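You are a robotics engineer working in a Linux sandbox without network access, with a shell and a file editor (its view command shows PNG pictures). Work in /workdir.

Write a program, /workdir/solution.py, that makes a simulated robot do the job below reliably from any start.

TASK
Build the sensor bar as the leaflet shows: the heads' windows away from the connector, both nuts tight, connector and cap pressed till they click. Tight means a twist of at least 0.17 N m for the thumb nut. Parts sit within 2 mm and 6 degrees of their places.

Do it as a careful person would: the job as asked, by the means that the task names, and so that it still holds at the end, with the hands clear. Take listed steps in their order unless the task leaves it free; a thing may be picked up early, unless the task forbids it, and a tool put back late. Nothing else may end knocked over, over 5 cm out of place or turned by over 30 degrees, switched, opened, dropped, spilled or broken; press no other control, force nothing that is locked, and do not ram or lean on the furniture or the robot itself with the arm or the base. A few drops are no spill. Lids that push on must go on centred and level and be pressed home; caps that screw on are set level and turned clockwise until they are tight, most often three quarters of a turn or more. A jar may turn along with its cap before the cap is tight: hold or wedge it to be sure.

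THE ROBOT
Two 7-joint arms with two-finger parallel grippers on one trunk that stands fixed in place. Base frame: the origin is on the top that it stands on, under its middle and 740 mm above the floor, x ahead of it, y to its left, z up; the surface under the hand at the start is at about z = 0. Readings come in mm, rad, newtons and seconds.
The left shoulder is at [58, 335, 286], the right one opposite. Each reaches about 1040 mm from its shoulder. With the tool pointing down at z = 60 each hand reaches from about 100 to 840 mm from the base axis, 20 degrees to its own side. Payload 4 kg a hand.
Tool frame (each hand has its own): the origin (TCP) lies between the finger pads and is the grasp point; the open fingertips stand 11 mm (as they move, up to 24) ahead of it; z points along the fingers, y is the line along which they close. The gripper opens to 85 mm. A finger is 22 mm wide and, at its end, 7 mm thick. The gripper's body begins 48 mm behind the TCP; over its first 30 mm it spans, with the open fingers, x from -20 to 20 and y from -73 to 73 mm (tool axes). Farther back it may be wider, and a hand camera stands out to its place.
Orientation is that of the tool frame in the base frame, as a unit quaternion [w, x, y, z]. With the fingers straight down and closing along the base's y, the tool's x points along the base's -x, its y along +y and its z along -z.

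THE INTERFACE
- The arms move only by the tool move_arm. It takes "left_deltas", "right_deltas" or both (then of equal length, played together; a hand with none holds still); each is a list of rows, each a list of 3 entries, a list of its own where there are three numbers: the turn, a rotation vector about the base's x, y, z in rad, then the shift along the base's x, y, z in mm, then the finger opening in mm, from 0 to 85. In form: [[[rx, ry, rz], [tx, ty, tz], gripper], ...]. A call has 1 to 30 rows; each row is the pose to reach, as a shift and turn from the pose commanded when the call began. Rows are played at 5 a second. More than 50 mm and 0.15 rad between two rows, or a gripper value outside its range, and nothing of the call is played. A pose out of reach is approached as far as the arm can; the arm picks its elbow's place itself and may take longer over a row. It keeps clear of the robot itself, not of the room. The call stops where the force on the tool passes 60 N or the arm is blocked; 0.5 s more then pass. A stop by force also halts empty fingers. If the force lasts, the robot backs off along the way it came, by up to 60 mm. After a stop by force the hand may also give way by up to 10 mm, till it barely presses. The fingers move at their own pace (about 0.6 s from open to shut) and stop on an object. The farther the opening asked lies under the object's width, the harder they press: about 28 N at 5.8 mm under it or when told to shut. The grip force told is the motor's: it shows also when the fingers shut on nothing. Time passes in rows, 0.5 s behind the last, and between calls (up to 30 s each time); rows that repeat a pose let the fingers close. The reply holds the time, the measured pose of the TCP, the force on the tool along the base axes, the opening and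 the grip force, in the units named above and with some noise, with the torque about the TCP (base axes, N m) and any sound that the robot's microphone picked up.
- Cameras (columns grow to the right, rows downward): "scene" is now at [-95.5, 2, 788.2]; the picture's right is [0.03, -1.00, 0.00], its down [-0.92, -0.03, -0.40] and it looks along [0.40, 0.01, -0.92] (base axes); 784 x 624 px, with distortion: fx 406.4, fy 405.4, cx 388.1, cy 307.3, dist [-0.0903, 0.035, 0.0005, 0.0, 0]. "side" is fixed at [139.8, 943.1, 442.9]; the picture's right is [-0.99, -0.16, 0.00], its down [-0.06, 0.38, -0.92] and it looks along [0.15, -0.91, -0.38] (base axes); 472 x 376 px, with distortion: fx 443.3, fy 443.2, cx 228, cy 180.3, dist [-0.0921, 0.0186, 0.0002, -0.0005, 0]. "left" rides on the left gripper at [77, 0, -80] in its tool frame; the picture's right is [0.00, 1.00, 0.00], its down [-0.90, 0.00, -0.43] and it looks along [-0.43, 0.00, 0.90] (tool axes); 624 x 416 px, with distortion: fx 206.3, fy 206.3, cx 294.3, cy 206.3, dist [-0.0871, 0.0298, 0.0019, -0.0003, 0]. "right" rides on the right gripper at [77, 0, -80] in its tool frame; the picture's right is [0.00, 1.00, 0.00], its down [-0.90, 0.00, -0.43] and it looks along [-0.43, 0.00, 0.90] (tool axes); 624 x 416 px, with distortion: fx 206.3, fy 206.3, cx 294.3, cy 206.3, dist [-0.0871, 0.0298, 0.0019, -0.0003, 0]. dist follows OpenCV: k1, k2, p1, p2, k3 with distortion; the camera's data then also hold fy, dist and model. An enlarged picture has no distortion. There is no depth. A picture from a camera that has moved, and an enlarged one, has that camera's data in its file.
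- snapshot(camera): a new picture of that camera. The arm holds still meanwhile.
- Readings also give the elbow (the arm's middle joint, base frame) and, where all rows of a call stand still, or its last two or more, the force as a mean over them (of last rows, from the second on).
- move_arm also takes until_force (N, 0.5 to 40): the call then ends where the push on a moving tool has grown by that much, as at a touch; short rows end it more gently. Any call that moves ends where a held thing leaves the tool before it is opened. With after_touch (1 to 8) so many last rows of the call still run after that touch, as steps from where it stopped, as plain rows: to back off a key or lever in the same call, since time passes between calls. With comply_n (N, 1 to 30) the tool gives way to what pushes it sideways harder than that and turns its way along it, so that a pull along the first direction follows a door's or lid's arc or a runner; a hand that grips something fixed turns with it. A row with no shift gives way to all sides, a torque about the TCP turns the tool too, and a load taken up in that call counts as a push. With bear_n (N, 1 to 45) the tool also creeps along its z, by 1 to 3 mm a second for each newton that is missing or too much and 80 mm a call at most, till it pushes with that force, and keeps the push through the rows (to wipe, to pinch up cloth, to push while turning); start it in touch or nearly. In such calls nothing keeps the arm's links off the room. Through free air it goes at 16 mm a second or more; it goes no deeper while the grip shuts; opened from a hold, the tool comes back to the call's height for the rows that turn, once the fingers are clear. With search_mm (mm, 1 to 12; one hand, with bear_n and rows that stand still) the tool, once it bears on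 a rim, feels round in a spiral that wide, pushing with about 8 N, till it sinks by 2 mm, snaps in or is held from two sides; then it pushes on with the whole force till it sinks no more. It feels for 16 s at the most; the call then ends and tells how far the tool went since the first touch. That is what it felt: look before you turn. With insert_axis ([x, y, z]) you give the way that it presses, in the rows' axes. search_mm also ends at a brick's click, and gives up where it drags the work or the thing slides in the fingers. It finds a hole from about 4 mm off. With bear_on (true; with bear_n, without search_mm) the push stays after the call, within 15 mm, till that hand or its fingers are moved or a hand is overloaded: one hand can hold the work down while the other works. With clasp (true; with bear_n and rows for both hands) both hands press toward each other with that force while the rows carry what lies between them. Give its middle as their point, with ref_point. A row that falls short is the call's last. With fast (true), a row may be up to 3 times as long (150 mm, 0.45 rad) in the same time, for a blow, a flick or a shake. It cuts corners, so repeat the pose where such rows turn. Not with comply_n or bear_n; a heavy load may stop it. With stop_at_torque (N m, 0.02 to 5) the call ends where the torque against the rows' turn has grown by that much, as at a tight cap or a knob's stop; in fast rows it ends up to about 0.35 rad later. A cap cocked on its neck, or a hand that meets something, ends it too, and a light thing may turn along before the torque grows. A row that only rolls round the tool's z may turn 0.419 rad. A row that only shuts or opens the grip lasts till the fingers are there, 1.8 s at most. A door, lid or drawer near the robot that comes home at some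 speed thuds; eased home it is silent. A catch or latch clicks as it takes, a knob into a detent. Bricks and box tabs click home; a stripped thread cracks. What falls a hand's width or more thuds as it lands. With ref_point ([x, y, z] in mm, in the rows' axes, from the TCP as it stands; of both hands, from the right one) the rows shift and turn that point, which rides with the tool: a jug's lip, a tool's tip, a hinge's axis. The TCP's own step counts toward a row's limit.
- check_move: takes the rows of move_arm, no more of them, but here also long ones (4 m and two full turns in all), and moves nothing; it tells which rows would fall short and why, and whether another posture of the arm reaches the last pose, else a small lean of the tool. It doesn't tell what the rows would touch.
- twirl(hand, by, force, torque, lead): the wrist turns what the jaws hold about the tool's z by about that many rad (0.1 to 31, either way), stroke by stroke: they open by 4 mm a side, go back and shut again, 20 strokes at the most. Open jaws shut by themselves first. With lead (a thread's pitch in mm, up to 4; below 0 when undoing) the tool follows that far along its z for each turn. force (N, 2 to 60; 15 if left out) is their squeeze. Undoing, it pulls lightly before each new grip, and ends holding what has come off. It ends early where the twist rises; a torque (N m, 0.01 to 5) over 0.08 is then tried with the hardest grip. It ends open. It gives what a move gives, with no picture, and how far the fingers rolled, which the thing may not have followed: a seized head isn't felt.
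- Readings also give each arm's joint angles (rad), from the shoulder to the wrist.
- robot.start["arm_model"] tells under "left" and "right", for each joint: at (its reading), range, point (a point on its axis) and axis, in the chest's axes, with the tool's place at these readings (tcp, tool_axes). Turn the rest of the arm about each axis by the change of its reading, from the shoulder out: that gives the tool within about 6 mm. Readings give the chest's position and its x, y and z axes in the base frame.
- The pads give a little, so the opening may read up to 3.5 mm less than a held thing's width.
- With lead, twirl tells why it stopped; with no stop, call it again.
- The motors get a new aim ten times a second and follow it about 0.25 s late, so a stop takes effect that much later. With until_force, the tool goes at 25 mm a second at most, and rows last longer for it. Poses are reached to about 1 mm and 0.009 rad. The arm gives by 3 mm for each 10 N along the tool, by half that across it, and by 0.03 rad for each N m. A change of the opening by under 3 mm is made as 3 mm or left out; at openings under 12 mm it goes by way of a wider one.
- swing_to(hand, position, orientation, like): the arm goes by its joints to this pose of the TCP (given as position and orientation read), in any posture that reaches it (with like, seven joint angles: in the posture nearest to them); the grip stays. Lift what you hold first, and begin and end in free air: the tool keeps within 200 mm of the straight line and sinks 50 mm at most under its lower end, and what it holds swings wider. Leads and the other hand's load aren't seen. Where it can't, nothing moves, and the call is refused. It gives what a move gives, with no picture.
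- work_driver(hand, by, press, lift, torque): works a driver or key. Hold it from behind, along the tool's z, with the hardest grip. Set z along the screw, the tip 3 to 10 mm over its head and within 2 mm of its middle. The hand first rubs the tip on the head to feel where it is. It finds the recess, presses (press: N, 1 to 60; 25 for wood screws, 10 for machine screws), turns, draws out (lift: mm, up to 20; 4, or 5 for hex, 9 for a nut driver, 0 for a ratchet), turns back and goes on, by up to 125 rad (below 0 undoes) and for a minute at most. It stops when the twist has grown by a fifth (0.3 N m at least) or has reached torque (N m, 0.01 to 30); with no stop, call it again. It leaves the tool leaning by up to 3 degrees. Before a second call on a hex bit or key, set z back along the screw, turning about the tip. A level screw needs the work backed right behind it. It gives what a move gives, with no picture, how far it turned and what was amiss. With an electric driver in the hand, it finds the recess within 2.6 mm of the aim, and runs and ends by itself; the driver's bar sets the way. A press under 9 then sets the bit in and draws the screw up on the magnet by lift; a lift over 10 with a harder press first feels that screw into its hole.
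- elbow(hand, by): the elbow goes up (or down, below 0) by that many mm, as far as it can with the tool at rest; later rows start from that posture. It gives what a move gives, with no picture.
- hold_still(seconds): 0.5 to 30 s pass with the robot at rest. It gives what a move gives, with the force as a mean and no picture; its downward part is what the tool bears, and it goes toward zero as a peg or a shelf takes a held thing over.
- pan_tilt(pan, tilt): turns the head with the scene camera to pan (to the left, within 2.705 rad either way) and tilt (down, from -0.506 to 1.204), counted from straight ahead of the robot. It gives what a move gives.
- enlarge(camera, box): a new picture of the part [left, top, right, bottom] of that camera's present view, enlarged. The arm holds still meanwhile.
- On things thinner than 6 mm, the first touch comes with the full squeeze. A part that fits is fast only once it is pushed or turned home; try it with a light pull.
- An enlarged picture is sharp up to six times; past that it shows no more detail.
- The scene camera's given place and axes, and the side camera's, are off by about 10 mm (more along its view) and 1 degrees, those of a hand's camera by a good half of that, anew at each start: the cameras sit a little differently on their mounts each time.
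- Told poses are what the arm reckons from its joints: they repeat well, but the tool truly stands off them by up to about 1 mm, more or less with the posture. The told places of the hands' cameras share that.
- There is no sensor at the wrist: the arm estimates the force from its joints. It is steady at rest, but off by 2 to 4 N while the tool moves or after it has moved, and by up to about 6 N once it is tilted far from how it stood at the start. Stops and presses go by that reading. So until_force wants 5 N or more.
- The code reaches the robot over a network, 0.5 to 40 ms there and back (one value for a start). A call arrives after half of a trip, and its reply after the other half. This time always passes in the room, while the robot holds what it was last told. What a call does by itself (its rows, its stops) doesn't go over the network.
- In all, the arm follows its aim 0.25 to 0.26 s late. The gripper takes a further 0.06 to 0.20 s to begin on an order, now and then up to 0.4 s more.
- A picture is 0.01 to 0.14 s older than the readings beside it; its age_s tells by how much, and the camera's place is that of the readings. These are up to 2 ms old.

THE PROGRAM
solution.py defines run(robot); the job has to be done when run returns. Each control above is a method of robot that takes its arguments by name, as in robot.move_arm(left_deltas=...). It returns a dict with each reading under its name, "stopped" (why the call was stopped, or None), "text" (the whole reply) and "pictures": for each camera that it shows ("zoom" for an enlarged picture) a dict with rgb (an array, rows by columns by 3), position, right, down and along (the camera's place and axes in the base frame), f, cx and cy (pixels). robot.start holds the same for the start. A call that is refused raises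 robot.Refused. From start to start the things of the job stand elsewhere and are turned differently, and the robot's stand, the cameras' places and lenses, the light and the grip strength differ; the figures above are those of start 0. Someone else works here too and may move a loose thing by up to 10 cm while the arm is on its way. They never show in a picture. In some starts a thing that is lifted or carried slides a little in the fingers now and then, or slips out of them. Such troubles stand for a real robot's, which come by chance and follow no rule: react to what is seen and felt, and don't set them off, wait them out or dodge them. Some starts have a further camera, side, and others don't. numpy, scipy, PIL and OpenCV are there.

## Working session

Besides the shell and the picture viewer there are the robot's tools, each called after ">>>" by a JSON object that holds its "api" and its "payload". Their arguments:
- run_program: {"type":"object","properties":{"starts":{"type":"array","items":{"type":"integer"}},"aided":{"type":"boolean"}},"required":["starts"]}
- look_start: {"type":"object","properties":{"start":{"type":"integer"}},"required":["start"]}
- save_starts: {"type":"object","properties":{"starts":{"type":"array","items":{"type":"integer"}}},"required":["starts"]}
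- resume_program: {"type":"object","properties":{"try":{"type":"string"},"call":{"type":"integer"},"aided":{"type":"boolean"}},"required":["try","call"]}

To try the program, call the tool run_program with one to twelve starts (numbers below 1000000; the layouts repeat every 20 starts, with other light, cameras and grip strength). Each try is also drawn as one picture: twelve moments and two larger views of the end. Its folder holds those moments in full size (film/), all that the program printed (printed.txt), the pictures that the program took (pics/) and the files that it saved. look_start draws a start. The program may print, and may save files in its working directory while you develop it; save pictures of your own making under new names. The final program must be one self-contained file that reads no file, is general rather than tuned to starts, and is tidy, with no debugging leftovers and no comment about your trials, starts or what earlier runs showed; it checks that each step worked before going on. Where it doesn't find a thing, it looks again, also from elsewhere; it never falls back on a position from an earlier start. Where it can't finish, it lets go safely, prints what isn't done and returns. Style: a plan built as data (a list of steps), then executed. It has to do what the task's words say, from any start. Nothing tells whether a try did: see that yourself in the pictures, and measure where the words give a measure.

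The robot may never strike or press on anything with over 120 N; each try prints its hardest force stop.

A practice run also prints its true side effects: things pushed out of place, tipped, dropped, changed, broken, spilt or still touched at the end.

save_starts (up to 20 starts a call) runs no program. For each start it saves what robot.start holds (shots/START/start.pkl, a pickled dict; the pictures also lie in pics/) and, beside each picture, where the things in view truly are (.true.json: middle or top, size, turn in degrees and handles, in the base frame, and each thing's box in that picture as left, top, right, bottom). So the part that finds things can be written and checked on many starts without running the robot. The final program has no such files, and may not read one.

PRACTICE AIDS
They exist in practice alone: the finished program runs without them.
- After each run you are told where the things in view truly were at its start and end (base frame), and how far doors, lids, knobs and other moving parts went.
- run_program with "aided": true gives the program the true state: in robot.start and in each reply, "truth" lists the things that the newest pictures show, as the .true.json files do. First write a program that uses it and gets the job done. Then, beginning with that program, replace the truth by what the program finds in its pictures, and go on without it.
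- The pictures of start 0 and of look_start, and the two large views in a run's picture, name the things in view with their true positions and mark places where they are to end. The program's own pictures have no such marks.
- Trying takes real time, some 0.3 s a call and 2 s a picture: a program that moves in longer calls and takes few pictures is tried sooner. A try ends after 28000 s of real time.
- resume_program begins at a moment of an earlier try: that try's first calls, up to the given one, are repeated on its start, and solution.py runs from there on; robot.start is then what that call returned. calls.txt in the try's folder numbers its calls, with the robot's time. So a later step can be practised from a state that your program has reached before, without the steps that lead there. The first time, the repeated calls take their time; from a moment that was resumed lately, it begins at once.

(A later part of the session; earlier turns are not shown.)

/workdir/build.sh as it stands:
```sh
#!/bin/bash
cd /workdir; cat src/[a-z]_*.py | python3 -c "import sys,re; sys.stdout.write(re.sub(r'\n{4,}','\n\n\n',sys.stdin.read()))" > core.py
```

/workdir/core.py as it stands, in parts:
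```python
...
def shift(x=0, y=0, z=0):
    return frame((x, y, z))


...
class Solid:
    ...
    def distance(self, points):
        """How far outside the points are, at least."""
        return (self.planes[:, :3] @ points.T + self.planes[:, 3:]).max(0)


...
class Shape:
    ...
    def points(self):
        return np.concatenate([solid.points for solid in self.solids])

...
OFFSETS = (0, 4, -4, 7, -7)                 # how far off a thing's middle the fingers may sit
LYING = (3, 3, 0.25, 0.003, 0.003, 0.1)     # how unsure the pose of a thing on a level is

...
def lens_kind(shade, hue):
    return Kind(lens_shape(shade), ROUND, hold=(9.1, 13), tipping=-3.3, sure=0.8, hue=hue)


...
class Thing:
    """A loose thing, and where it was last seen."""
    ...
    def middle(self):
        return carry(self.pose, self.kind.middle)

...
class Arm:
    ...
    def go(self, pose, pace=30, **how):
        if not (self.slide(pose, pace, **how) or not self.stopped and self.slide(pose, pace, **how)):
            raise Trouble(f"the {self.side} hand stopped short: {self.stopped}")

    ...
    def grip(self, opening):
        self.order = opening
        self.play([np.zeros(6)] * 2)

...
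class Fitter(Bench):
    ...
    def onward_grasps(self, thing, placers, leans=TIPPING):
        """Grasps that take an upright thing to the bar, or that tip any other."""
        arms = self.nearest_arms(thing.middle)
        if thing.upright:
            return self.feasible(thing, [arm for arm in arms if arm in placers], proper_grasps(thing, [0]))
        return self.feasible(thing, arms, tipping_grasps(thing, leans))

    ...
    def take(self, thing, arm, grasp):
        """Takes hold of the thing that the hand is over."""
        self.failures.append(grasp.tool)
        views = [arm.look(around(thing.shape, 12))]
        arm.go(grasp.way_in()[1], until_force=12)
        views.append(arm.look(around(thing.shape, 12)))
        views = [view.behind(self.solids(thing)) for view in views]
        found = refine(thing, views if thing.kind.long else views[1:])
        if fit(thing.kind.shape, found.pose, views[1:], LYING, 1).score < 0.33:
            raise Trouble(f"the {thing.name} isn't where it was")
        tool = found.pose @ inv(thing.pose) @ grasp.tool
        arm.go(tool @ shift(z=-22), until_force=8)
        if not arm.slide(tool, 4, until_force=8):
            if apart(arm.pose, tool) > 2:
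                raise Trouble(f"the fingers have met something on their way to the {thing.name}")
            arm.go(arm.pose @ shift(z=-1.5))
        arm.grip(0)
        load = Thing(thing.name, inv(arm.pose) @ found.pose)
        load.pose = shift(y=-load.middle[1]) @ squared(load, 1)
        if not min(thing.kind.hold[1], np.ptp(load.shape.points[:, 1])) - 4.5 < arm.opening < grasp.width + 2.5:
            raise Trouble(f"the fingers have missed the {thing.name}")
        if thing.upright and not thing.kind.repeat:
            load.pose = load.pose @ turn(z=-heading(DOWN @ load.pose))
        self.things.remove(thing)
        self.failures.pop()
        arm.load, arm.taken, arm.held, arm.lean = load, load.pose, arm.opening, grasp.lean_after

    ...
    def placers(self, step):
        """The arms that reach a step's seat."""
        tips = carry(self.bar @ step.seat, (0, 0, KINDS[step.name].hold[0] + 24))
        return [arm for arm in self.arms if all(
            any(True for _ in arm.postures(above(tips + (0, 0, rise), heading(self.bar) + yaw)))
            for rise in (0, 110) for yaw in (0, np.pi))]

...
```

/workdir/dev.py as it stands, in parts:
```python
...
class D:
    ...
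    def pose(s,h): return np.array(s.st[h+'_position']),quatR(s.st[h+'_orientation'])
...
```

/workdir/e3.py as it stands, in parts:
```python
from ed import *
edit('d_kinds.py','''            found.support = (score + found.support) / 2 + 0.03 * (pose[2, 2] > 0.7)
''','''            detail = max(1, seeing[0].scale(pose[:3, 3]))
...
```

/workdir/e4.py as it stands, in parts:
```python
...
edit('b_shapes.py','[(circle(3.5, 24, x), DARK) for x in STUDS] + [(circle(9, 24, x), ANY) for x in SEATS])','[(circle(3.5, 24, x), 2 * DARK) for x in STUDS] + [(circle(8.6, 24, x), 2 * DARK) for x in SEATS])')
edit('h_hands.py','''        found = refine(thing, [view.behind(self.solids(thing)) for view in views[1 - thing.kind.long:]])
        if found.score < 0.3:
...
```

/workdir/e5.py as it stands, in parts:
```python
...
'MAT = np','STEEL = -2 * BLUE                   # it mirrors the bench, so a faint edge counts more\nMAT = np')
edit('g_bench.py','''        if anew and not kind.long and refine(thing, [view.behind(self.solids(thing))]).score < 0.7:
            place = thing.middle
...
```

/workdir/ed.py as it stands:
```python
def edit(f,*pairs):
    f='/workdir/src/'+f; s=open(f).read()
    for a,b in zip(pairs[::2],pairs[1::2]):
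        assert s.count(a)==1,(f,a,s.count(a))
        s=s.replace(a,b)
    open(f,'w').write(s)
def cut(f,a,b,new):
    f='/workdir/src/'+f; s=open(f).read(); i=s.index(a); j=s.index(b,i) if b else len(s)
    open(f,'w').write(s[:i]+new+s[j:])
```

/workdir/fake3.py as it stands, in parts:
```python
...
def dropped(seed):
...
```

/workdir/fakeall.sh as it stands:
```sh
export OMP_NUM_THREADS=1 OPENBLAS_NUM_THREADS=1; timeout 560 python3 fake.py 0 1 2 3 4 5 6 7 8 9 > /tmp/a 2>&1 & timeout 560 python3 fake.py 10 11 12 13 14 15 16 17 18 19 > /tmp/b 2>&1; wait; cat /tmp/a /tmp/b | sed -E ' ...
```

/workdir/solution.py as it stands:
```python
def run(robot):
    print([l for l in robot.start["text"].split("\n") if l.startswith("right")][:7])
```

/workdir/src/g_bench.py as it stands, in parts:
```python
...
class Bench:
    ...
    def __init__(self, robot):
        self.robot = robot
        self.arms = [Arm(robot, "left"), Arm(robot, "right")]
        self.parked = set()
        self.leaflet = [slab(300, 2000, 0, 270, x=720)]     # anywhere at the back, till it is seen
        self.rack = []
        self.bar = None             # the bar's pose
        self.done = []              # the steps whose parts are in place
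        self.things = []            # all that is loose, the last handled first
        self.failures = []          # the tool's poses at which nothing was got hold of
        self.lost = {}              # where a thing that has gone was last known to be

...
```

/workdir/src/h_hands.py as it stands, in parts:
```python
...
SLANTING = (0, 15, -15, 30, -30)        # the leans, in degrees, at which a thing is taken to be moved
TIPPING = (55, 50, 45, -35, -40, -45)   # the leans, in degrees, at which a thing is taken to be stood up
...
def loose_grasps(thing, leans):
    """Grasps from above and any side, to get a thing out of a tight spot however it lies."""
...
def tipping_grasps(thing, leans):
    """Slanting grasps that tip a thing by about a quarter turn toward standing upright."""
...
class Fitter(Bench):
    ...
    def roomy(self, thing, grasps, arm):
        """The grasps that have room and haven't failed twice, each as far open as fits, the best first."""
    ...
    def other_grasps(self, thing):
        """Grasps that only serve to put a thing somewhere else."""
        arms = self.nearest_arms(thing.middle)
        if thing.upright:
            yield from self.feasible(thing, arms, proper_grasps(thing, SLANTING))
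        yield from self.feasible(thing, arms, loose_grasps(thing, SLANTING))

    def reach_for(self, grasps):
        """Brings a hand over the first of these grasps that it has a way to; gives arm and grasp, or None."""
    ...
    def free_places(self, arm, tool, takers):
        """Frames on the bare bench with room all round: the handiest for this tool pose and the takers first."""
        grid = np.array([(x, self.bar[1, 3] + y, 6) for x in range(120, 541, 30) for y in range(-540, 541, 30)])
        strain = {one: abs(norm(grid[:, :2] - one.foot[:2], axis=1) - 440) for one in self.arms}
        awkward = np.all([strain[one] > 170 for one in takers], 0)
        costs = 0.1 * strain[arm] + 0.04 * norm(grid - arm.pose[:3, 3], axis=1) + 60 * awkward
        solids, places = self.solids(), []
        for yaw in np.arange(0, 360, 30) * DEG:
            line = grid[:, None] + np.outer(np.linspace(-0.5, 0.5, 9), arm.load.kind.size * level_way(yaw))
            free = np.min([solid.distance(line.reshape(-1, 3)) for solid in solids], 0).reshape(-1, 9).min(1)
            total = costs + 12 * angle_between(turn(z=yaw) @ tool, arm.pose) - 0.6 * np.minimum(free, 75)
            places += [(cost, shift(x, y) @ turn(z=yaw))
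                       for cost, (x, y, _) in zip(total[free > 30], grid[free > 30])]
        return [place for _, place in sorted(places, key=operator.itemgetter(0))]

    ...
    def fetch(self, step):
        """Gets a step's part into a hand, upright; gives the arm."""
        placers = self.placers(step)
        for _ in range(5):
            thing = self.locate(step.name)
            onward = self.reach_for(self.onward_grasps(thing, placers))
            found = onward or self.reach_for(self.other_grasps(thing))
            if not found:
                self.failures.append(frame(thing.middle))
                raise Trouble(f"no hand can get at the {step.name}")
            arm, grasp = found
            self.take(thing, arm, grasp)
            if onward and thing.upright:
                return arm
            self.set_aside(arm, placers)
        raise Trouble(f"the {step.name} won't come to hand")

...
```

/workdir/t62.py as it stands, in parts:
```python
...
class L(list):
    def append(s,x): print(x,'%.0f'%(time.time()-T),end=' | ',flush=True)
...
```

```bash
cd /workdir; cp core.py solution.py; python3 - <<'E'
from ed import *
edit('d_kinds.py','LYING = (3, 3, 0.25,','LYING = (3, 3, 0.15,','hold=(9.1, 13)','hold=(9.4, 13)')
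edit('h_hands.py','''        arm.grip(0)
        load = Thing(''','''        arm.grip(0)
        if arm.opening > grasp.width + 2:       # the fingertips have caught on a shoulder
            arm.grip(grasp.opening)
            arm.go(arm.aim @ shift(z=-1.5))
            arm.grip(0)
        load = Thing(''')
E
./build.sh; cat fake.py; cat fake2.py | head -30
```

```text
"""offline kinematic stand-in for planning tests"""
import core,sys,traceback
from data import *
cv2.setNumThreads(1)
class Fake:
    class Refused(Exception): pass
    def __init__(s,start):
        s.start=start; s.m={k:Arm(s,k) for k in('left','right')}; s.j={k:a.joints for k,a in s.m.items()}; s.op={k:85 for k in s.m}; s.w=0; s.n=0; s.trace=[]
        for k,a in s.m.items(): s.start[k+'_position']=list(a.chain(a.joints)[2][:3,3])
    def reply(s):
        r={'stopped':None,'text':'heard: snap'}; s.n+=1
        for k,a in s.m.items():
            P=a.chain(s.j[k])[2]; x,y,z,w=Rotation.from_matrix(P[:3,:3]).as_quat()
            r.update({k+'_position':P[:3,3],k+'_orientation':[w,x,y,z],k+'_joint angles':s.j[k],k+'_opening':s.op[k],k+'_grasp_force':0,k+'_force':[0,0,0]})
        return r
    def swing_to(s,hand,position,orientation,like): s.j[hand]=np.array(like); s.trace.append(position); return s.reply()
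    def twirl(s,**k): return dict(s.reply(),stopped='rose to the torque')
    def move_arm(s,left_deltas=None,right_deltas=None,**k):
        side='left' if left_deltas else 'right'; a=s.m[side]; P=a.chain(s.j[side])[2]
        for r,t,g in left_deltas or right_deltas:
            lim=a.limits; a.limits=lim+(-.08,.08); j=a.solve(nudge(P,np.r_[t,r]),s.j[side]); a.limits=lim
            if j is None: print('   fake: unreachable',side,P[:3,3],t); break
            s.j[side]=j; s.op[side]=g if g>0 else s.w
        return s.reply()
core.fit=lambda s,g,*a,**k: Fit(g,1,1)
class Dummy:
    def behind(s,x): return s
    def shows(s,p): return np.zeros(1)
Arm.look=lambda s,p: Dummy()
core.refine=lambda t,v,reach=4: Fit(t.pose,1,1)
class Sim(Fitter):
    def update(s,*a,**k): return 1.0
    def measure_load(s,a,v): pass
    def measure_bar(s,*a): return True
    def sits(s,*a): return True
    def take(s,t,a,g):
        s.robot.w=g.width; s.notes.append(f"{t.name[:4]}:{a.side[0]}{np.arccos(-g.tool[2,2])/DEG:.0f}"); super().take(t,a,g); s.robot.trace=[]
    def convey(s,a,g):
        s.robot.trace=[]; r=super().convey(a,g); z=max(p[2] for p in s.robot.trace)-28
        if z>85: s.notes.append('HIGH%d'%z)
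        return r
def make(n):
    st=pickle.load(open(f'shots/{n}/start.pkl','rb')); b=Sim(Fake(st)); b.notes=[]
    d=pickle.load(open(RUNS[n]+'/data.pkl','rb')); b.bar=d['cal']['left'][1]
    for a in b.arms: a.bar=b.bar
    T=truths(n); l=[t for t in T if t['name']=='leaflet']
    b.leaflet=LEAFLET.moved(shift(*l[0]['centre'][:2])@turn(z=l[0]['yaw']*DEG)@shift(y=-96.5) if l else flattened(d['leaflet'])).solids
    for k,kind in KINDS.items():
        if k=='tray':
            h=[t for t in T if t['name']=='sensor head'][0]; c=true_of(n,k)[0]; b.things.append(Thing(k,shift(*c[:2])@turn(z=h['yaw']*DEG))); continue
        for t in T:
            if t['name']==NAMES.get(k,k):
                rest=turn(y=np.pi/2) if t['tilt']>45 else UPRIGHT
                b.things.append(Thing(k,shift(*t['centre'][:2],kind.level)@turn(z=t['yaw']*DEG)@kind.lying(rest)))
                if k=='board': b.rack=RACK.moved(b.things[-1].pose@shift(10,-40,-12)).solids
    for a in b.arms: b.park(a)
    return b
if __name__=='__main__':
  for n in map(int,sys.argv[1:]):
    t=time.time(); b=make(n)
    for step in PLAN:
        try:
            try: b.do(step)
            except Trouble as e:
                b.notes.append(f'({e} {[f.name for f in traceback.extract_tb(e.__traceback__)][2:]})'); b.recover(True); b.do(step)
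        except Trouble as e:
            b.notes.append(f'\n   !!{step.name}: {e} {[f.name for f in traceback.extract_tb(e.__traceback__)][2:]}\n')
            for a in b.arms:
                a.load=None
                if a not in b.parked: a.slide(shift(z=80)@a.aim)
            b.things=[t for t in b.things if t is not next((t for t in b.things if t.name==step.name),None)]; b.done.append(step)
    print(n,'%.0fs'%(time.time()-t),b.robot.n,' '.join(x for x in b.notes),flush=True)
from fake import *
def gap(b,t):
    mine=t.shape; S=b.solids(t); P=skin(t.kind.shape); P=carry(t.pose,P)
    g=min(s.distance(P).min() for s in S)
    feet=min(norm(P[:,:2]-f,axis=1).min()-r for f,r in(((60,330),55),((60,-330),55),((20,0),55)))
    return min(g,feet,min(m.distance(s.points).min() for s in S if len(s.points)<200 for m in mine.solids))
def shuffled(seed):
    R=np.random.default_rng(seed); b=make(seed%20); y0=b.bar[1,3]
    small=[t for t in b.things if not t.kind.long and t.name!='head']
    for t in small: b.things.remove(t)
    for t in small:
        rest=turn(y=np.pi/2) if t.name=='connector' or R.random()<0.03 else UPRIGHT
        while 1:
            t.pose=shift(R.uniform(155,495),y0+R.uniform(-520,70))@turn(z=R.uniform(-3.14,3.14))@t.kind.lying(rest)
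            if gap(b,t)>12 and t.middle[1]>-740: break
        b.things.append(t)
    b.moved=[]
    for i in R.choice(len(b.things),3,replace=False):
        t=b.things[i]
        if t.name in('tray','head','board','cover'): continue
        P=t.pose
        for _ in range(50):
            a=R.uniform(0,6.28); t.pose=shift(*(R.uniform(40,100)*np.array([np.cos(a),np.sin(a)])))@P
            if gap(b,t)>3 and t.middle[0]>85: break
        else: t.pose=P
    return b
def go(b):
    ok=True
    for step in PLAN:
        for k in range(4):
```

```bash
cd /workdir; cat > t72.py <<'E'
from fake3 import *
b,step,u=dropped(0)
print(pp(u.pose),[a.side for a in b.placers(step)])
sa=Sim.set_aside
def s2(s,arm,pl):
    sa(s,arm,pl); t=s.things[0]; print('set',pp(t.pose),t.pose[2,:3].round(2),'onward',len(list(s.onward_grasps(t,pl))),flush=True)
Sim.set_aside=s2
lo=Sim.locate
def l2(s,n):
    t=lo(s,n); print('loc',pp(t.pose),t.pose[2,:3].round(2),flush=True); return t
Sim.locate=l2
try: b.do(step)
except Trouble as e: print(e)
print(b.notes)
E
export OMP_NUM_THREADS=1 OPENBLAS_NUM_THREADS=1; timeout 500 python3 t72.py
```

```text
[399.29 -41.39  11.6 ] yaw 112.7 tilt 90.0 ['left', 'right']
loc [399.29 -41.39  11.6 ] yaw 112.7 tilt 90.0 [ 0. -1.  0.]
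set [187.    95.54  11.6 ] yaw 90.0 tilt 90.0 [ 0. -1.  0.] onward 1
loc [187.    95.54  11.6 ] yaw 90.0 tilt 90.0 [ 0. -1.  0.]
set [187.    95.54  11.6 ] yaw 90.0 tilt 90.0 [ 0. -1.  0.] onward 1
loc [187.    95.54  11.6 ] yaw 90.0 tilt 90.0 [ 0. -1.  0.]
set [187.    95.54  11.6 ] yaw 90.0 tilt 90.0 [ 0. -1.  0.] onward 1
loc [187.    95.54  11.6 ] yaw 90.0 tilt 90.0 [ 0. -1.  0.]
set [187.    95.54  11.6 ] yaw 90.0 tilt 90.0 [ 0. -1.  0.] onward 1
loc [187.    95.54  11.6 ] yaw 90.0 tilt 90.0 [ 0. -1.  0.]
set [187.    95.54  11.6 ] yaw 90.0 tilt 90.0 [ 0. -1.  0.] onward 1
the nut won't come to hand
['nut:r0', 'nut:r0', 'nut:r0', 'nut:r0', 'nut:r0']
```

```bash
cd /workdir; python3 - <<'E'
from ed import *
edit('g_bench.py','''        self.lost = {} ''','''        self.dead_ends = []         # places from which a thing couldn't be taken onward
        self.lost = {} ''')
edit('h_hands.py','''        awkward = np.all([strain[one] > 170 for one in takers], 0)
''','''        awkward = np.all([strain[one] > 170 for one in takers], 0)
        for place in self.dead_ends:
            awkward |= norm(grid - place, axis=1) < 45
''','''            found = onward or self.reach_for(self.other_grasps(thing))
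''','''            if not onward:
                self.dead_ends.append(thing.middle)
            found = onward or self.reach_for(self.other_grasps(thing))
''')
E
./build.sh; export OMP_NUM_THREADS=1 OPENBLAS_NUM_THREADS=1; timeout 500 python3 t72.py; cat > t73.py <<'E'
from fake3 import *
b,step,u=dropped(56)
print(pp(u.pose),[a.side for a in b.placers(step)],[ (s.points.min(0).round(),s.points.max(0).round()) for s in b.leaflet], pp(b.bar))
print([(t.name,t.middle.round()) for t in b.things if norm(t.middle-u.middle)<120])
print(min(s.distance(u.middle[None])[0] for s in b.leaflet))
for g in (tipping_grasps(u,TIPPING),loose_grasps(u,SLANTING)):
    g=list(g); print(len(g),len(b.roomy(u,g,b.arms[1])))
E
python3 t73.py
```

```text
[399.29 -41.39  11.6 ] yaw 112.7 tilt 90.0 ['left', 'right']
loc [399.29 -41.39  11.6 ] yaw 112.7 tilt 90.0 [ 0. -1.  0.]
set [187.    95.54  11.6 ] yaw 90.0 tilt 90.0 [ 0. -1.  0.] onward 1
loc [187.    95.54  11.6 ] yaw 90.0 tilt 90.0 [ 0. -1.  0.]
set [217.   155.54  11.6 ] yaw 90.0 tilt 90.0 [ 0. -1.  0.] onward 12
loc [217.   155.54  11.6 ] yaw 90.0 tilt 90.0 [ 0. -1.  0.]
set [150.    35.54   0.  ] yaw 60.0 tilt 0.0 [-0.  0.  1.] onward 60
loc [150.    35.54   0.  ] yaw 60.0 tilt 0.0 [-0.  0.  1.]
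['nut:r0', 'nut:r0', 'nut:r55', 'nut:r0']
[ 509.36 -335.5    28.  ] yaw 15.9 tilt 180.0 ['left', 'right'] [(array([ 413., -337.,    5.]), array([647., 105., 263.])), (array([ 416., -344.,    0.]), array([689., 104., 258.]))] [ 315.11 -134.32    0.  ] yaw -90.0 tilt 0.0
[('connector', array([ 509., -335.,   14.]))]
10.443406004047944
72 0
528 0
```

```bash
cd /workdir; awk 'length>115{print FILENAME": "FNR}' core.py; bash fakeall.sh | grep -c '(\|!!'; cat /tmp/a /tmp/b | wc -l; cp core.py solution.py; cp core.py v/solution_060.py
```

```text
0
20
```

>>> {"api": "run_program", "payload": {"starts": [900,902,903,905,907,909,911,913,914,917]}}

```text
start 900: the program ran to its end; ended at 1428 s after 678 calls; force stops 0; side effects: none; picture: runs/060_start900/film.png
truly, at the start (base frame, mm): circuit board middle [286.0, 346.0, 17.0], turned -65.0 degrees; light baffle middle [516.0, 384.0, 12.0], turned -63.0 degrees; cover plate middle [212.0, 317.0, 16.0], turned -65.0 degrees; sensor head middle [195.0, -126.0, 24.0], turned -103.0 degrees; red lens middle [459.0, -377.0, 8.0], turned -130.0 degrees; sensor head middle [184.0, -174.0, 24.0], turned -103.0 degrees; green lens middle [176.0, -27.0, 8.0], turned 98.0 degrees; sensor head middle [172.0, -223.0, 24.0], turned -103.0 degrees; yellow lens middle [466.0, -155.0, 8.0], turned 59.0 degrees; sensor head middle [161.0, -272.0, 24.0], turned -103.0 degrees; purple lens middle [437.0, -4.0, 8.0], turned -10.0 degrees; thumb nut middle [209.0, 19.0, 7.0], turned -9.0 degrees; thumb nut middle [423.0, -73.0, 7.0], turned 135.0 degrees; round connector middle [110.0, -402.0, 10.0], turned 4.0 degrees; connector cap middle [367.0, -49.0, 7.0], turned 179.0 degrees; leaflet middle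 [611.0, -48.0, 133.0], turned -94.0 degrees
truly, at the end (base frame, mm): circuit board middle [315.0, 50.0, 24.0], turned -90.0 degrees; light baffle middle [315.0, 65.0, 33.0], turned -90.0 degrees; cover plate middle [315.0, 65.0, 49.0], turned -90.0 degrees; sensor head middle [315.0, 43.0, 31.0], turned -90.0 degrees; red lens middle [315.0, 119.0, 48.0], turned 8.0 degrees; sensor head middle [315.0, 79.0, 31.0], turned -90.0 degrees; green lens middle [315.0, 83.0, 48.0], turned 138.0 degrees; sensor head middle [315.0, 7.0, 31.0], turned -90.0 degrees; yellow lens middle [315.0, 47.0, 48.0], turned -84.0 degrees; sensor head middle [315.0, 115.0, 31.0], turned -90.0 degrees; purple lens middle [315.0, 11.0, 48.0], turned -10.0 degrees; thumb nut middle [315.0, 147.0, 60.0], turned 102.0 degrees; thumb nut middle [315.0, -17.0, 60.0], turned 90.0 degrees; round connector middle [315.0, -45.0, 26.0], turned -119.0 degrees; connector cap middle [315.0, -45.0, 37.0], turned 87.0 degrees
Trouble with the nut: the nut isn't where it was.
The sensor bar is built.

start 902: the program ran to its end; ended at 2157 s after 617 calls; force stops 0; side effects: none; picture: runs/060_start902/film.png
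truly, at the start (base frame, mm): circuit board middle [348.0, 443.0, 17.0], turned -86.0 degrees; light baffle middle [465.0, 495.0, 12.0], turned 63.0 degrees; cover plate middle [267.0, 443.0, 16.0], turned -86.0 degrees; sensor head middle [210.0, -122.0, 24.0], turned -88.0 degrees; red lens middle [468.0, -248.0, 8.0], turned -103.0 degrees; sensor head middle [212.0, -172.0, 24.0], turned -88.0 degrees; green lens middle [386.0, 78.0, 8.0], turned 66.0 degrees; sensor head middle [214.0, -222.0, 24.0], turned -88.0 degrees; yellow lens middle [193.0, -33.0, 8.0], turned 11.0 degrees; sensor head middle [216.0, -272.0, 24.0], turned -88.0 degrees; purple lens middle [448.0, -137.0, 8.0], turned -39.0 degrees; thumb nut middle [399.0, -381.0, 7.0], turned 6.0 degrees; thumb nut middle [230.0, 80.0, 7.0], turned -129.0 degrees; round connector middle [152.0, 109.0, 10.0], turned 20.0 degrees; connector cap middle [187.0, -352.0, 7.0], turned -73.0 degrees; leaflet middle [623.0, 97.0, 133.0], turned -90.0 degrees
truly, at the end (base frame, mm): circuit board middle [313.0, 99.0, 14.0], turned -90.0 degrees; light baffle middle [465.0, 495.0, 12.0], turned 63.0 degrees; cover plate middle [267.0, 443.0, 16.0], turned -86.0 degrees; sensor head middle [210.0, -122.0, 24.0], turned -88.0 degrees; red lens middle [468.0, -248.0, 8.0], turned -103.0 degrees; sensor head middle [212.0, -172.0, 24.0], turned -88.0 degrees; green lens middle [386.0, 78.0, 8.0], turned 66.0 degrees; sensor head middle [214.0, -222.0, 24.0], turned -88.0 degrees; yellow lens middle [193.0, -33.0, 8.0], turned 11.0 degrees; sensor head middle [216.0, -272.0, 24.0], turned -88.0 degrees; purple lens middle [448.0, -137.0, 8.0], turned -39.0 degrees; thumb nut middle [399.0, -381.0, 7.0],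 turned 6.0 degrees; thumb nut middle [220.0, 80.0, 7.0], turned -132.0 degrees; round connector middle [152.0, 109.0, 10.0], turned 20.0 degrees; connector cap middle [187.0, -352.0, 7.0], turned -73.0 degrees
Trouble with the board: the board isn't seen in its place.
Trouble with the board: the board isn't where it was.
Trouble with the board: no hand can get at the board.
Trouble with the board: the board isn't where it was.
Trouble with the board: no hand can get at the board.
Trouble with the board: the board isn't where it was.
Trouble with the board: no hand can get at the board.
Trouble with the board: the board isn't where it was.
Giving up: the board has failed 8 times.
Not fitted: board, head, head, head, head, connector, baffle, red lens, green lens, yellow lens, purple lens, cover, nut, nut, cap.

start 903: the program ran to its end; ended at 1538 s after 705 calls; force stops 0; side effects: none; picture: runs/060_start903/film.png
truly, at the start (base frame, mm): circuit board middle [263.0, 313.0, 17.0], turned -75.0 degrees; light baffle middle [416.0, 296.0, 12.0], turned 38.0 degrees; cover plate middle [185.0, 297.0, 16.0], turned -75.0 degrees; sensor head middle [288.0, -166.0, 24.0], turned -92.0 degrees; red lens middle [452.0, -12.0, 8.0], turned 60.0 degrees; sensor head middle [286.0, -216.0, 24.0], turned -92.0 degrees; green lens middle [197.0, -379.0, 8.0], turned 132.0 degrees; sensor head middle [285.0, -266.0, 24.0], turned -92.0 degrees; yellow lens middle [397.0, -70.0, 8.0], turned 36.0 degrees; sensor head middle [283.0, -316.0, 24.0], turned -92.0 degrees; purple lens middle [160.0, -253.0, 8.0], turned 156.0 degrees; thumb nut middle [210.0, 76.0, 7.0], turned -56.0 degrees; thumb nut middle [480.0, -286.0, 7.0], turned 131.0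 degrees; round connector middle [383.0, 67.0, 10.0], turned -33.0 degrees; connector cap middle [333.0, -420.0, 7.0], turned -116.0 degrees; bar base middle [315.0, 50.0, 34.0], turned -90.0 degrees
truly, at the end (base frame, mm): circuit board middle [315.0, 50.0, 24.0], turned -90.0 degrees; light baffle middle [315.0, 65.0, 33.0], turned 90.0 degrees; cover plate middle [315.0, 65.0, 49.0], turned -90.0 degrees; sensor head middle [315.0, 7.0, 31.0], turned -90.0 degrees; red lens middle [315.0, 119.0, 48.0], turned 63.0 degrees; sensor head middle [315.0, 43.0, 31.0], turned -90.0 degrees; green lens middle [315.0, 83.0, 48.0], turned -6.0 degrees; sensor head middle [315.0, 79.0, 31.0], turned -90.0 degrees; yellow lens middle [315.0, 47.0, 48.0], turned -12.0 degrees; sensor head middle [315.0, 115.0, 31.0], turned -90.0 degrees; purple lens middle [315.0, 11.0, 48.0], turned 76.0 degrees; thumb nut middle [315.0, 147.0, 60.0], turned 41.0 degrees; thumb nut middle [315.0, -17.0, 60.0], turned 66.0 degrees; round connector middle [315.0, -45.0, 26.0], turned -170.0 degrees; connector cap middle [315.0, -45.0, 37.0], turned 148.0 degrees
Trouble with the green lens: the green lens has slipped out of the fingers.
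Trouble with the green lens: the green lens has slipped out of the fingers.
Trouble with the cover: the cover has slipped out of the fingers.
The sensor bar is built.

start 905: the program ran to its end; ended at 2040 s after 952 calls; force stops 0; side effects: none; picture: runs/060_start905/film.png
truly, at the start (base frame, mm): circuit board middle [331.0, 335.0, 17.0], turned -77.0 degrees; light baffle middle [497.0, 318.0, 12.0], turned -78.0 degrees; cover plate middle [252.0, 321.0, 16.0], turned -77.0 degrees; sensor head middle [267.0, -229.0, 24.0], turned -87.0 degrees; red lens middle [162.0, -184.0, 8.0], turned 61.0 degrees; sensor head middle [270.0, -279.0, 24.0], turned -87.0 degrees; green lens middle [368.0, 13.0, 8.0], turned 35.0 degrees; sensor head middle [273.0, -329.0, 24.0], turned -87.0 degrees; yellow lens middle [302.0, -483.0, 8.0], turned 157.0 degrees; sensor head middle [276.0, -379.0, 24.0], turned -87.0 degrees; purple lens middle [167.0, -148.0, 8.0], turned 83.0 degrees; thumb nut middle [446.0, -146.0, 7.0], turned -86.0 degrees; thumb nut middle [459.0, -202.0, 7.0], turned 155.0 degrees; round connector middle [468.0, -287.0, 10.0], turned 115.0 degrees; connector cap middle [492.0, -324.0, 7.0], turned 99.0 degrees; leaflet middle [629.0, -38.0, 133.0], turned -94.0 degrees
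truly, at the end (base frame, mm): circuit board middle [315.0, 0.0, 24.0], turned -90.0 degrees; light baffle middle [315.0, 15.0, 33.0], turned -90.0 degrees; cover plate middle [315.0, 15.0, 49.0], turned -90.0 degrees; sensor head middle [315.0, -43.0, 31.0], turned -90.0 degrees; red lens middle [314.0, 69.0, 48.0], turned 89.0 degrees; sensor head middle [315.0, -7.0, 31.0], turned -90.0 degrees; green lens middle [314.0, 33.0, 48.0], turned -62.0 degrees; sensor head middle [315.0, 65.0, 31.0], turned -90.0 degrees; yellow lens middle [315.0, -3.0, 48.0], turned 132.0 degrees; sensor head middle [315.0, 29.0, 31.0], turned -90.0 degrees; purple lens middle [315.0, -40.0, 48.0], turned 9.0 degrees; thumb nut middle [315.0, -67.0, 60.0], turned 179.0 degrees; thumb nut middle [315.0, 97.0, 60.0], turned -25.0 degrees; round connector middle [315.0, -95.0, 26.0], turned 123.0 degrees; connector cap middle [315.0, -95.0, 37.0], turned -57.0 degrees
Trouble with the head: the head has slipped out of the fingers.
Trouble with the connector: the connector isn't where it was.
Trouble with the connector: the connector isn't where it was.
Trouble with the connector: the connector has slipped out of the fingers.
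Trouble with the connector: the right hand stopped short: stopped in row 5 (right hand): the force on the tool changed by as much as was asked; the commanded pose now lies on the row's line, as far along as the tool got.
Trouble with the connector: the fingers have met something on their way to the connector.
The sensor bar is built.

start 907: the program ran to its end; ended at 1524 s after 741 calls; force stops 0; side effects: none; picture: runs/060_start907/film.png
truly, at the start (base frame, mm): circuit board middle [241.0, 78.0, 17.0], turned -64.0 degrees; light baffle middle [434.0, 130.0, 12.0], turned -41.0 degrees; cover plate middle [167.0, 48.0, 16.0], turned -64.0 degrees; sensor head middle [247.0, -441.0, 24.0], turned -90.0 degrees; red lens middle [176.0, -424.0, 8.0], turned -127.0 degrees; sensor head middle [247.0, -491.0, 24.0], turned -90.0 degrees; green lens middle [420.0, -203.0, 8.0], turned 100.0 degrees; sensor head middle [247.0, -541.0, 24.0], turned -90.0 degrees; yellow lens middle [438.0, -455.0, 8.0], turned -112.0 degrees; sensor head middle [246.0, -591.0, 24.0], turned -90.0 degrees; purple lens middle [232.0, -726.0, 8.0], turned 21.0 degrees; thumb nut middle [170.0, -477.0, 7.0], turned -135.0 degrees; thumb nut middle [161.0, -309.0, 7.0], turned -115.0 degrees; round connector middle [523.0, -533.0, 10.0], turned -70.0 degrees; connector cap middle [466.0, -573.0, 7.0], turned 90.0 degrees; small parts rack middle [307.0, -516.0, 10.0], turned -90.0 degrees
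truly, at the end (base frame, mm): circuit board middle [315.0, -250.0, 24.0], turned -90.0 degrees; light baffle middle [316.0, -234.0, 33.0], turned -90.0 degrees; cover plate middle [315.0, -234.0, 49.0], turned -90.0 degrees; sensor head middle [315.0, -293.0, 31.0], turned -90.0 degrees; red lens middle [316.0, -180.0, 48.0], turned 42.0 degrees; sensor head middle [316.0, -184.0, 31.0], turned -90.0 degrees; green lens middle [316.0, -217.0, 48.0], turned 102.0 degrees; sensor head middle [315.0, -221.0, 31.0], turned -90.0 degrees; yellow lens middle [316.0, -253.0, 48.0], turned 73.0 degrees; sensor head middle [315.0, -257.0, 31.0], turned -90.0 degrees; purple lens middle [316.0, -289.0, 48.0], turned 159.0 degrees; thumb nut middle [315.0, -317.0, 60.0], turned 137.0 degrees; thumb nut middle [315.0, -153.0, 60.0], turned 15.0 degrees; round connector middle [315.0, -344.0, 26.0], turned 1.0 degrees; connector cap middle [315.0, -344.0, 37.0], turned -179.0 degrees
Trouble with the red lens: the red lens has slipped out of the fingers.
Trouble with the nut: the nut has slipped out of the fingers.
Trouble with the nut: the nut has slipped out of the fingers.
The sensor bar is built.

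start 909: the program ran to its end; ended at 1480 s after 646 calls; force stops 0; side effects: none; picture: runs/060_start909/film.png
truly, at the start (base frame, mm): circuit board middle [314.0, 490.0, 17.0], turned -83.0 degrees; light baffle middle [515.0, 490.0, 12.0], turned 23.0 degrees; cover plate middle [234.0, 485.0, 16.0], turned -83.0 degrees; sensor head middle [137.0, -78.0, 24.0], turned -66.0 degrees; red lens middle [460.0, -32.0, 8.0], turned -179.0 degrees; sensor head middle [157.0, -123.0, 24.0], turned -66.0 degrees; green lens middle [228.0, 116.0, 8.0], turned 135.0 degrees; sensor head middle [177.0, -169.0, 24.0], turned -66.0 degrees; yellow lens middle [207.0, 57.0, 8.0], turned 173.0 degrees; sensor head middle [197.0, -215.0, 24.0], turned -66.0 degrees; purple lens middle [174.0, 68.0, 8.0], turned 65.0 degrees; thumb nut middle [431.0, 32.0, 7.0], turned -176.0 degrees; thumb nut middle [440.0, 94.0, 7.0], turned -49.0 degrees; round connector middle [491.0, -177.0, 10.0], turned 153.0 degrees; connector cap middle [449.0, -106.0, 7.0], turned -23.0 degrees; leaflet middle [613.0, 174.0, 133.0], turned -96.0 degrees
truly, at the end (base frame, mm): circuit board middle [315.0, 150.0, 24.0], turned -90.0 degrees; light baffle middle [315.0, 166.0, 33.0], turned -90.0 degrees; cover plate middle [315.0, 166.0, 49.0], turned -90.0 degrees; sensor head middle [315.0, 107.0, 31.0], turned -90.0 degrees; red lens middle [315.0, 220.0, 48.0], turned -170.0 degrees; sensor head middle [315.0, 143.0, 31.0], turned -90.0 degrees; green lens middle [315.0, 184.0, 48.0], turned -170.0 degrees; sensor head middle [315.0, 180.0, 31.0], turned -90.0 degrees; yellow lens middle [314.0, 148.0, 48.0], turned 31.0 degrees; sensor head middle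 [315.0, 215.0, 31.0], turned -90.0 degrees; purple lens middle [314.0, 112.0, 48.0], turned -19.0 degrees; thumb nut middle [315.0, 83.0, 60.0], turned -163.0 degrees; thumb nut middle [315.0, 247.0, 60.0], turned 144.0 degrees; round connector middle [315.0, 56.0, 26.0], turned -147.0 degrees; connector cap middle [315.0, 56.0, 38.0], turned -64.0 degrees
Trouble with the head: the head has slipped out of the fingers.
The sensor bar is built.

start 911: the program ran to its end; ended at 1682 s after 839 calls; force stops 0; side effects: none; picture: runs/060_start911/film.png
truly, at the start (base frame, mm): circuit board middle [222.0, 496.0, 17.0], turned -94.0 degrees; light baffle middle [380.0, 595.0, 12.0], turned -15.0 degrees; cover plate middle [143.0, 507.0, 16.0], turned -94.0 degrees; sensor head middle [239.0, 42.0, 24.0], turned -84.0 degrees; red lens middle [173.0, 102.0, 8.0], turned -103.0 degrees; sensor head middle [244.0, -8.0, 24.0], turned -84.0 degrees; green lens middle [183.0, -191.0, 8.0], turned -177.0 degrees; sensor head middle [250.0, -58.0, 24.0], turned -84.0 degrees; yellow lens middle [416.0, -199.0, 8.0], turned 2.0 degrees; sensor head middle [255.0, -108.0, 24.0], turned -84.0 degrees; purple lens middle [190.0, 203.0, 8.0], turned 28.0 degrees; thumb nut middle [260.0, 275.0, 7.0], turned -148.0 degrees; thumb nut middle [222.0, 142.0, 7.0], turned -36.0 degrees; round connector middle [392.0, 161.0, 10.0], turned -6.0 degrees; connector cap middle [277.0, -219.0, 7.0], turned 102.0 degrees; leaflet middle [568.0, 300.0, 133.0], turned -96.0 degrees
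truly, at the end (base frame, mm): circuit board middle [315.0, 250.0, 24.0], turned -90.0 degrees; light baffle middle [315.0, 265.0, 33.0], turned -90.0 degrees; cover plate middle [143.0, 507.0, 16.0], turned -94.0 degrees; sensor head middle [316.0, 279.0, 31.0], turned -90.0 degrees; red lens middle [315.0, 319.0, 48.0], turned -124.0 degrees; sensor head middle [316.0, 315.0, 31.0], turned -90.0 degrees; green lens middle [315.0, 283.0, 48.0], turned -137.0 degrees; sensor head middle [316.0, 243.0, 31.0], turned -90.0 degrees; yellow lens middle [315.0, 247.0, 48.0], turned -35.0 degrees; sensor head middle [315.0, 207.0, 31.0], turned -90.0 degrees; purple lens middle [315.0, 211.0, 48.0], turned -16.0 degrees; thumb nut middle [260.0, 275.0, 7.0], turned -148.0 degrees; thumb nut middle [222.0, 142.0, 7.0], turned -36.0 degrees; round connector middle [315.0, 155.0, 27.0], turned 11.0 degrees; connector cap middle [277.0, -219.0, 7.0], turned 102.0 degrees; plate rest middle [183.0, 504.0, 6.0], turned -94.0 degrees
Trouble with the cover: the yellow lens isn't seen in its place.
Trouble with the yellow lens: the fingers have missed the yellow lens.
Trouble with the yellow lens: the fingers have missed the yellow lens.
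Trouble with the yellow lens: the fingers have missed the yellow lens.
Trouble with the yellow lens: the fingers have missed the yellow lens.
Trouble with the yellow lens: the fingers have missed the yellow lens.
Trouble with the yellow lens: the fingers have missed the yellow lens.
Trouble with the yellow lens: the fingers have missed the yellow lens.
Giving up: the yellow lens has failed 8 times.
Not fitted: yellow lens, cover, nut, nut, cap.

start 913: the program ran to its end; ended at 1439 s after 685 calls; force stops 0; side effects: none; picture: runs/060_start913/film.png
truly, at the start (base frame, mm): circuit board middle [259.0, 274.0, 17.0], turned -58.0 degrees; light baffle middle [462.0, 255.0, 12.0], turned 85.0 degrees; cover plate middle [189.0, 236.0, 16.0], turned -58.0 degrees; sensor head middle [303.0, -277.0, 24.0], turned -103.0 degrees; red lens middle [483.0, -421.0, 8.0], turned 78.0 degrees; sensor head middle [292.0, -326.0, 24.0], turned -103.0 degrees; green lens middle [168.0, -248.0, 8.0], turned 83.0 degrees; sensor head middle [281.0, -375.0, 24.0], turned -103.0 degrees; yellow lens middle [353.0, -518.0, 8.0], turned -76.0 degrees; sensor head middle [270.0, -424.0, 24.0], turned -103.0 degrees; purple lens middle [191.0, -487.0, 8.0], turned -70.0 degrees; thumb nut middle [420.0, 32.0, 7.0], turned 39.0 degrees; thumb nut middle [448.0, -188.0, 7.0], turned -116.0 degrees; round connector middle [489.0, -541.0, 10.0], turned -179.0 degrees; connector cap middle [271.0, -531.0, 7.0], turned 40.0 degrees; leaflet middle [612.0, -98.0, 133.0], turned -94.0 degrees
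truly, at the end (base frame, mm): circuit board middle [315.0, -50.0, 24.0], turned -90.0 degrees; light baffle middle [315.0, -35.0, 33.0], turned 90.0 degrees; cover plate middle [315.0, -35.0, 49.0], turned -90.0 degrees; sensor head middle [315.0, 15.0, 31.0], turned -90.0 degrees; red lens middle [315.0, 19.0, 48.0], turned -112.0 degrees; sensor head middle [315.0, -93.0, 31.0], turned -90.0 degrees; green lens middle [315.0, -17.0, 48.0], turned -170.0 degrees; sensor head middle [315.0, -21.0, 31.0], turned -90.0 degrees; yellow lens middle [315.0, -53.0, 48.0], turned -84.0 degrees; sensor head middle [315.0, -57.0, 31.0], turned -90.0 degrees; purple lens middle [315.0, -89.0, 48.0], turned -118.0 degrees; thumb nut middle [315.0, 47.0, 60.0], turned -171.0 degrees; thumb nut middle [315.0, -117.0, 60.0], turned -105.0 degrees; round connector middle [315.0, -145.0, 26.0], turned -36.0 degrees; connector cap middle [315.0, -145.0, 37.0], turned -3.0 degrees
Trouble with the connector: the right arm finds no free way.
The sensor bar is built.

start 914: the program ran to its end; ended at 1398 s after 688 calls; force stops 0; side effects: none; picture: runs/060_start914/film.png
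truly, at the start (base frame, mm): circuit board middle [209.0, 182.0, 17.0], turned -81.0 degrees; light baffle middle [390.0, 253.0, 12.0], turned 56.0 degrees; cover plate middle [130.0, 173.0, 16.0], turned -81.0 degrees; sensor head middle [269.0, -257.0, 24.0], turned -90.0 degrees; red lens middle [207.0, -220.0, 8.0], turned 178.0 degrees; sensor head middle [270.0, -307.0, 24.0], turned -90.0 degrees; green lens middle [417.0, 35.0, 8.0], turned 39.0 degrees; sensor head middle [270.0, -357.0, 24.0], turned -90.0 degrees; yellow lens middle [176.0, -486.0, 8.0], turned 169.0 degrees; sensor head middle [270.0, -407.0, 24.0], turned -90.0 degrees; purple lens middle [448.0, -445.0, 8.0], turned -167.0 degrees; thumb nut middle [195.0, -22.0, 7.0], turned -109.0 degrees; thumb nut middle [403.0, -99.0, 7.0], turned -9.0 degrees; round connector middle [466.0, -345.0, 10.0], turned -67.0 degrees; connector cap middle [433.0, -486.0, 7.0], turned 172.0 degrees; leaflet middle [629.0, -79.0, 133.0], turned -81.0 degrees
truly, at the end (base frame, mm): circuit board middle [315.0, -50.0, 24.0], turned -90.0 degrees; light baffle middle [315.0, -35.0, 33.0], turned 90.0 degrees; cover plate middle [315.0, -35.0, 49.0], turned -90.0 degrees; sensor head middle [315.0, -93.0, 31.0], turned -90.0 degrees; red lens middle [315.0, 19.0, 48.0], turned 171.0 degrees; sensor head middle [315.0, 15.0, 31.0], turned -90.0 degrees; green lens middle [315.0, -17.0, 48.0], turned 37.0 degrees; sensor head middle [315.0, -21.0, 31.0], turned -90.0 degrees; yellow lens middle [315.0, -53.0, 48.0], turned 178.0 degrees; sensor head middle [315.0, -57.0, 31.0], turned -90.0 degrees; purple lens middle [315.0, -89.0, 48.0], turned -75.0 degrees; thumb nut middle [315.0, -117.0, 60.0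], turned 131.0 degrees; thumb nut middle [315.0, 47.0, 60.0], turned -167.0 degrees; round connector middle [315.0, -145.0, 26.0], turned -44.0 degrees; connector cap middle [315.0, -145.0, 38.0], turned -91.0 degrees
The sensor bar is built.

start 917: the program ran to its end; ended at 1362 s after 635 calls; force stops 0; side effects: none; picture: runs/060_start917/film.png
truly, at the start (base frame, mm): circuit board middle [279.0, 330.0, 17.0], turned -92.0 degrees; light baffle middle [534.0, 328.0, 12.0], turned -90.0 degrees; cover plate middle [200.0, 337.0, 16.0], turned -92.0 degrees; sensor head middle [268.0, -180.0, 24.0], turned -99.0 degrees; red lens middle [451.0, -362.0, 8.0], turned -35.0 degrees; sensor head middle [260.0, -229.0, 24.0], turned -99.0 degrees; green lens middle [380.0, 83.0, 8.0], turned -177.0 degrees; sensor head middle [252.0, -278.0, 24.0], turned -99.0 degrees; yellow lens middle [174.0, -380.0, 8.0], turned -84.0 degrees; sensor head middle [244.0, -328.0, 24.0], turned -99.0 degrees; purple lens middle [479.0, -303.0, 8.0], turned -130.0 degrees; thumb nut middle [395.0, 136.0, 7.0], turned 117.0 degrees; thumb nut middle [306.0, -425.0, 7.0], turned 47.0 degrees; round connector middle [220.0, -89.0, 10.0], turned -92.0 degrees; connector cap middle [390.0, -82.0, 7.0], turned 1.0 degrees; bar base middle [315.0, 50.0, 34.0], turned -90.0 degrees
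truly, at the end (base frame, mm): circuit board middle [314.0, 50.0, 24.0], turned -90.0 degrees; light baffle middle [315.0, 65.0, 33.0], turned -90.0 degrees; cover plate middle [315.0, 65.0, 49.0], turned -90.0 degrees; sensor head middle [314.0, 8.0, 31.0], turned -90.0 degrees; red lens middle [315.0, 119.0, 48.0], turned -90.0 degrees; sensor head middle [315.0, 43.0, 31.0], turned -90.0 degrees; green lens middle [315.0, 83.0, 48.0], turned -79.0 degrees; sensor head middle [314.0, 79.0, 31.0], turned -90.0 degrees; yellow lens middle [315.0, 47.0, 48.0], turned -173.0 degrees; sensor head middle [314.0, 115.0, 31.0], turned -90.0 degrees; purple lens middle [315.0, 11.0, 48.0], turned -174.0 degrees; thumb nut middle [315.0, 147.0, 60.0], turned 175.0 degrees; thumb nut middle [315.0, -17.0, 60.0], turned 18.0 degrees; round connector middle [315.0, -45.0, 26.0], turned 169.0 degrees; connector cap middle [315.0, -45.0, 37.0], turned 44.0 degrees
The sensor bar is built.
```

```bash
cd /workdir; wc -l src/*.py; ls runs/060_start902 runs/060_start911; cat runs/060_start902/printed.txt; echo ------; cat runs/060_start911/printed.txt
```

```text
  102 src/a_head.py
  168 src/b_shapes.py
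  220 src/c_vision.py
  154 src/d_kinds.py
  279 src/e_arm.py
  109 src/f_room.py
  379 src/g_bench.py
  442 src/h_hands.py
   83 src/i_plan.py
 1936 total
runs/060_start902:
calls.txt
film
film.png
pics
printed.txt
solution.py

runs/060_start911:
calls.txt
film
film.png
pics
printed.txt
solution.py
Trouble with the board: the board isn't seen in its place.
Trouble with the board: the board isn't where it was.
Trouble with the board: no hand can get at the board.
Trouble with the board: the board isn't where it was.
Trouble with the board: no hand can get at the board.
Trouble with the board: the board isn't where it was.
Trouble with the board: no hand can get at the board.
Trouble with the board: the board isn't where it was.
Giving up: the board has failed 8 times.
Not fitted: board, head, head, head, head, connector, baffle, red lens, green lens, yellow lens, purple lens, cover, nut, nut, cap.
------
Trouble with the cover: the yellow lens isn't seen in its place.
Trouble with the yellow lens: the fingers have missed the yellow lens.
Trouble with the yellow lens: the fingers have missed the yellow lens.
Trouble with the yellow lens: the fingers have missed the yellow lens.
Trouble with the yellow lens: the fingers have missed the yellow lens.
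Trouble with the yellow lens: the fingers have missed the yellow lens.
Trouble with the yellow lens: the fingers have missed the yellow lens.
Trouble with the yellow lens: the fingers have missed the yellow lens.
Giving up: the yellow lens has failed 8 times.
Not fitted: yellow lens, cover, nut, nut, cap.
```

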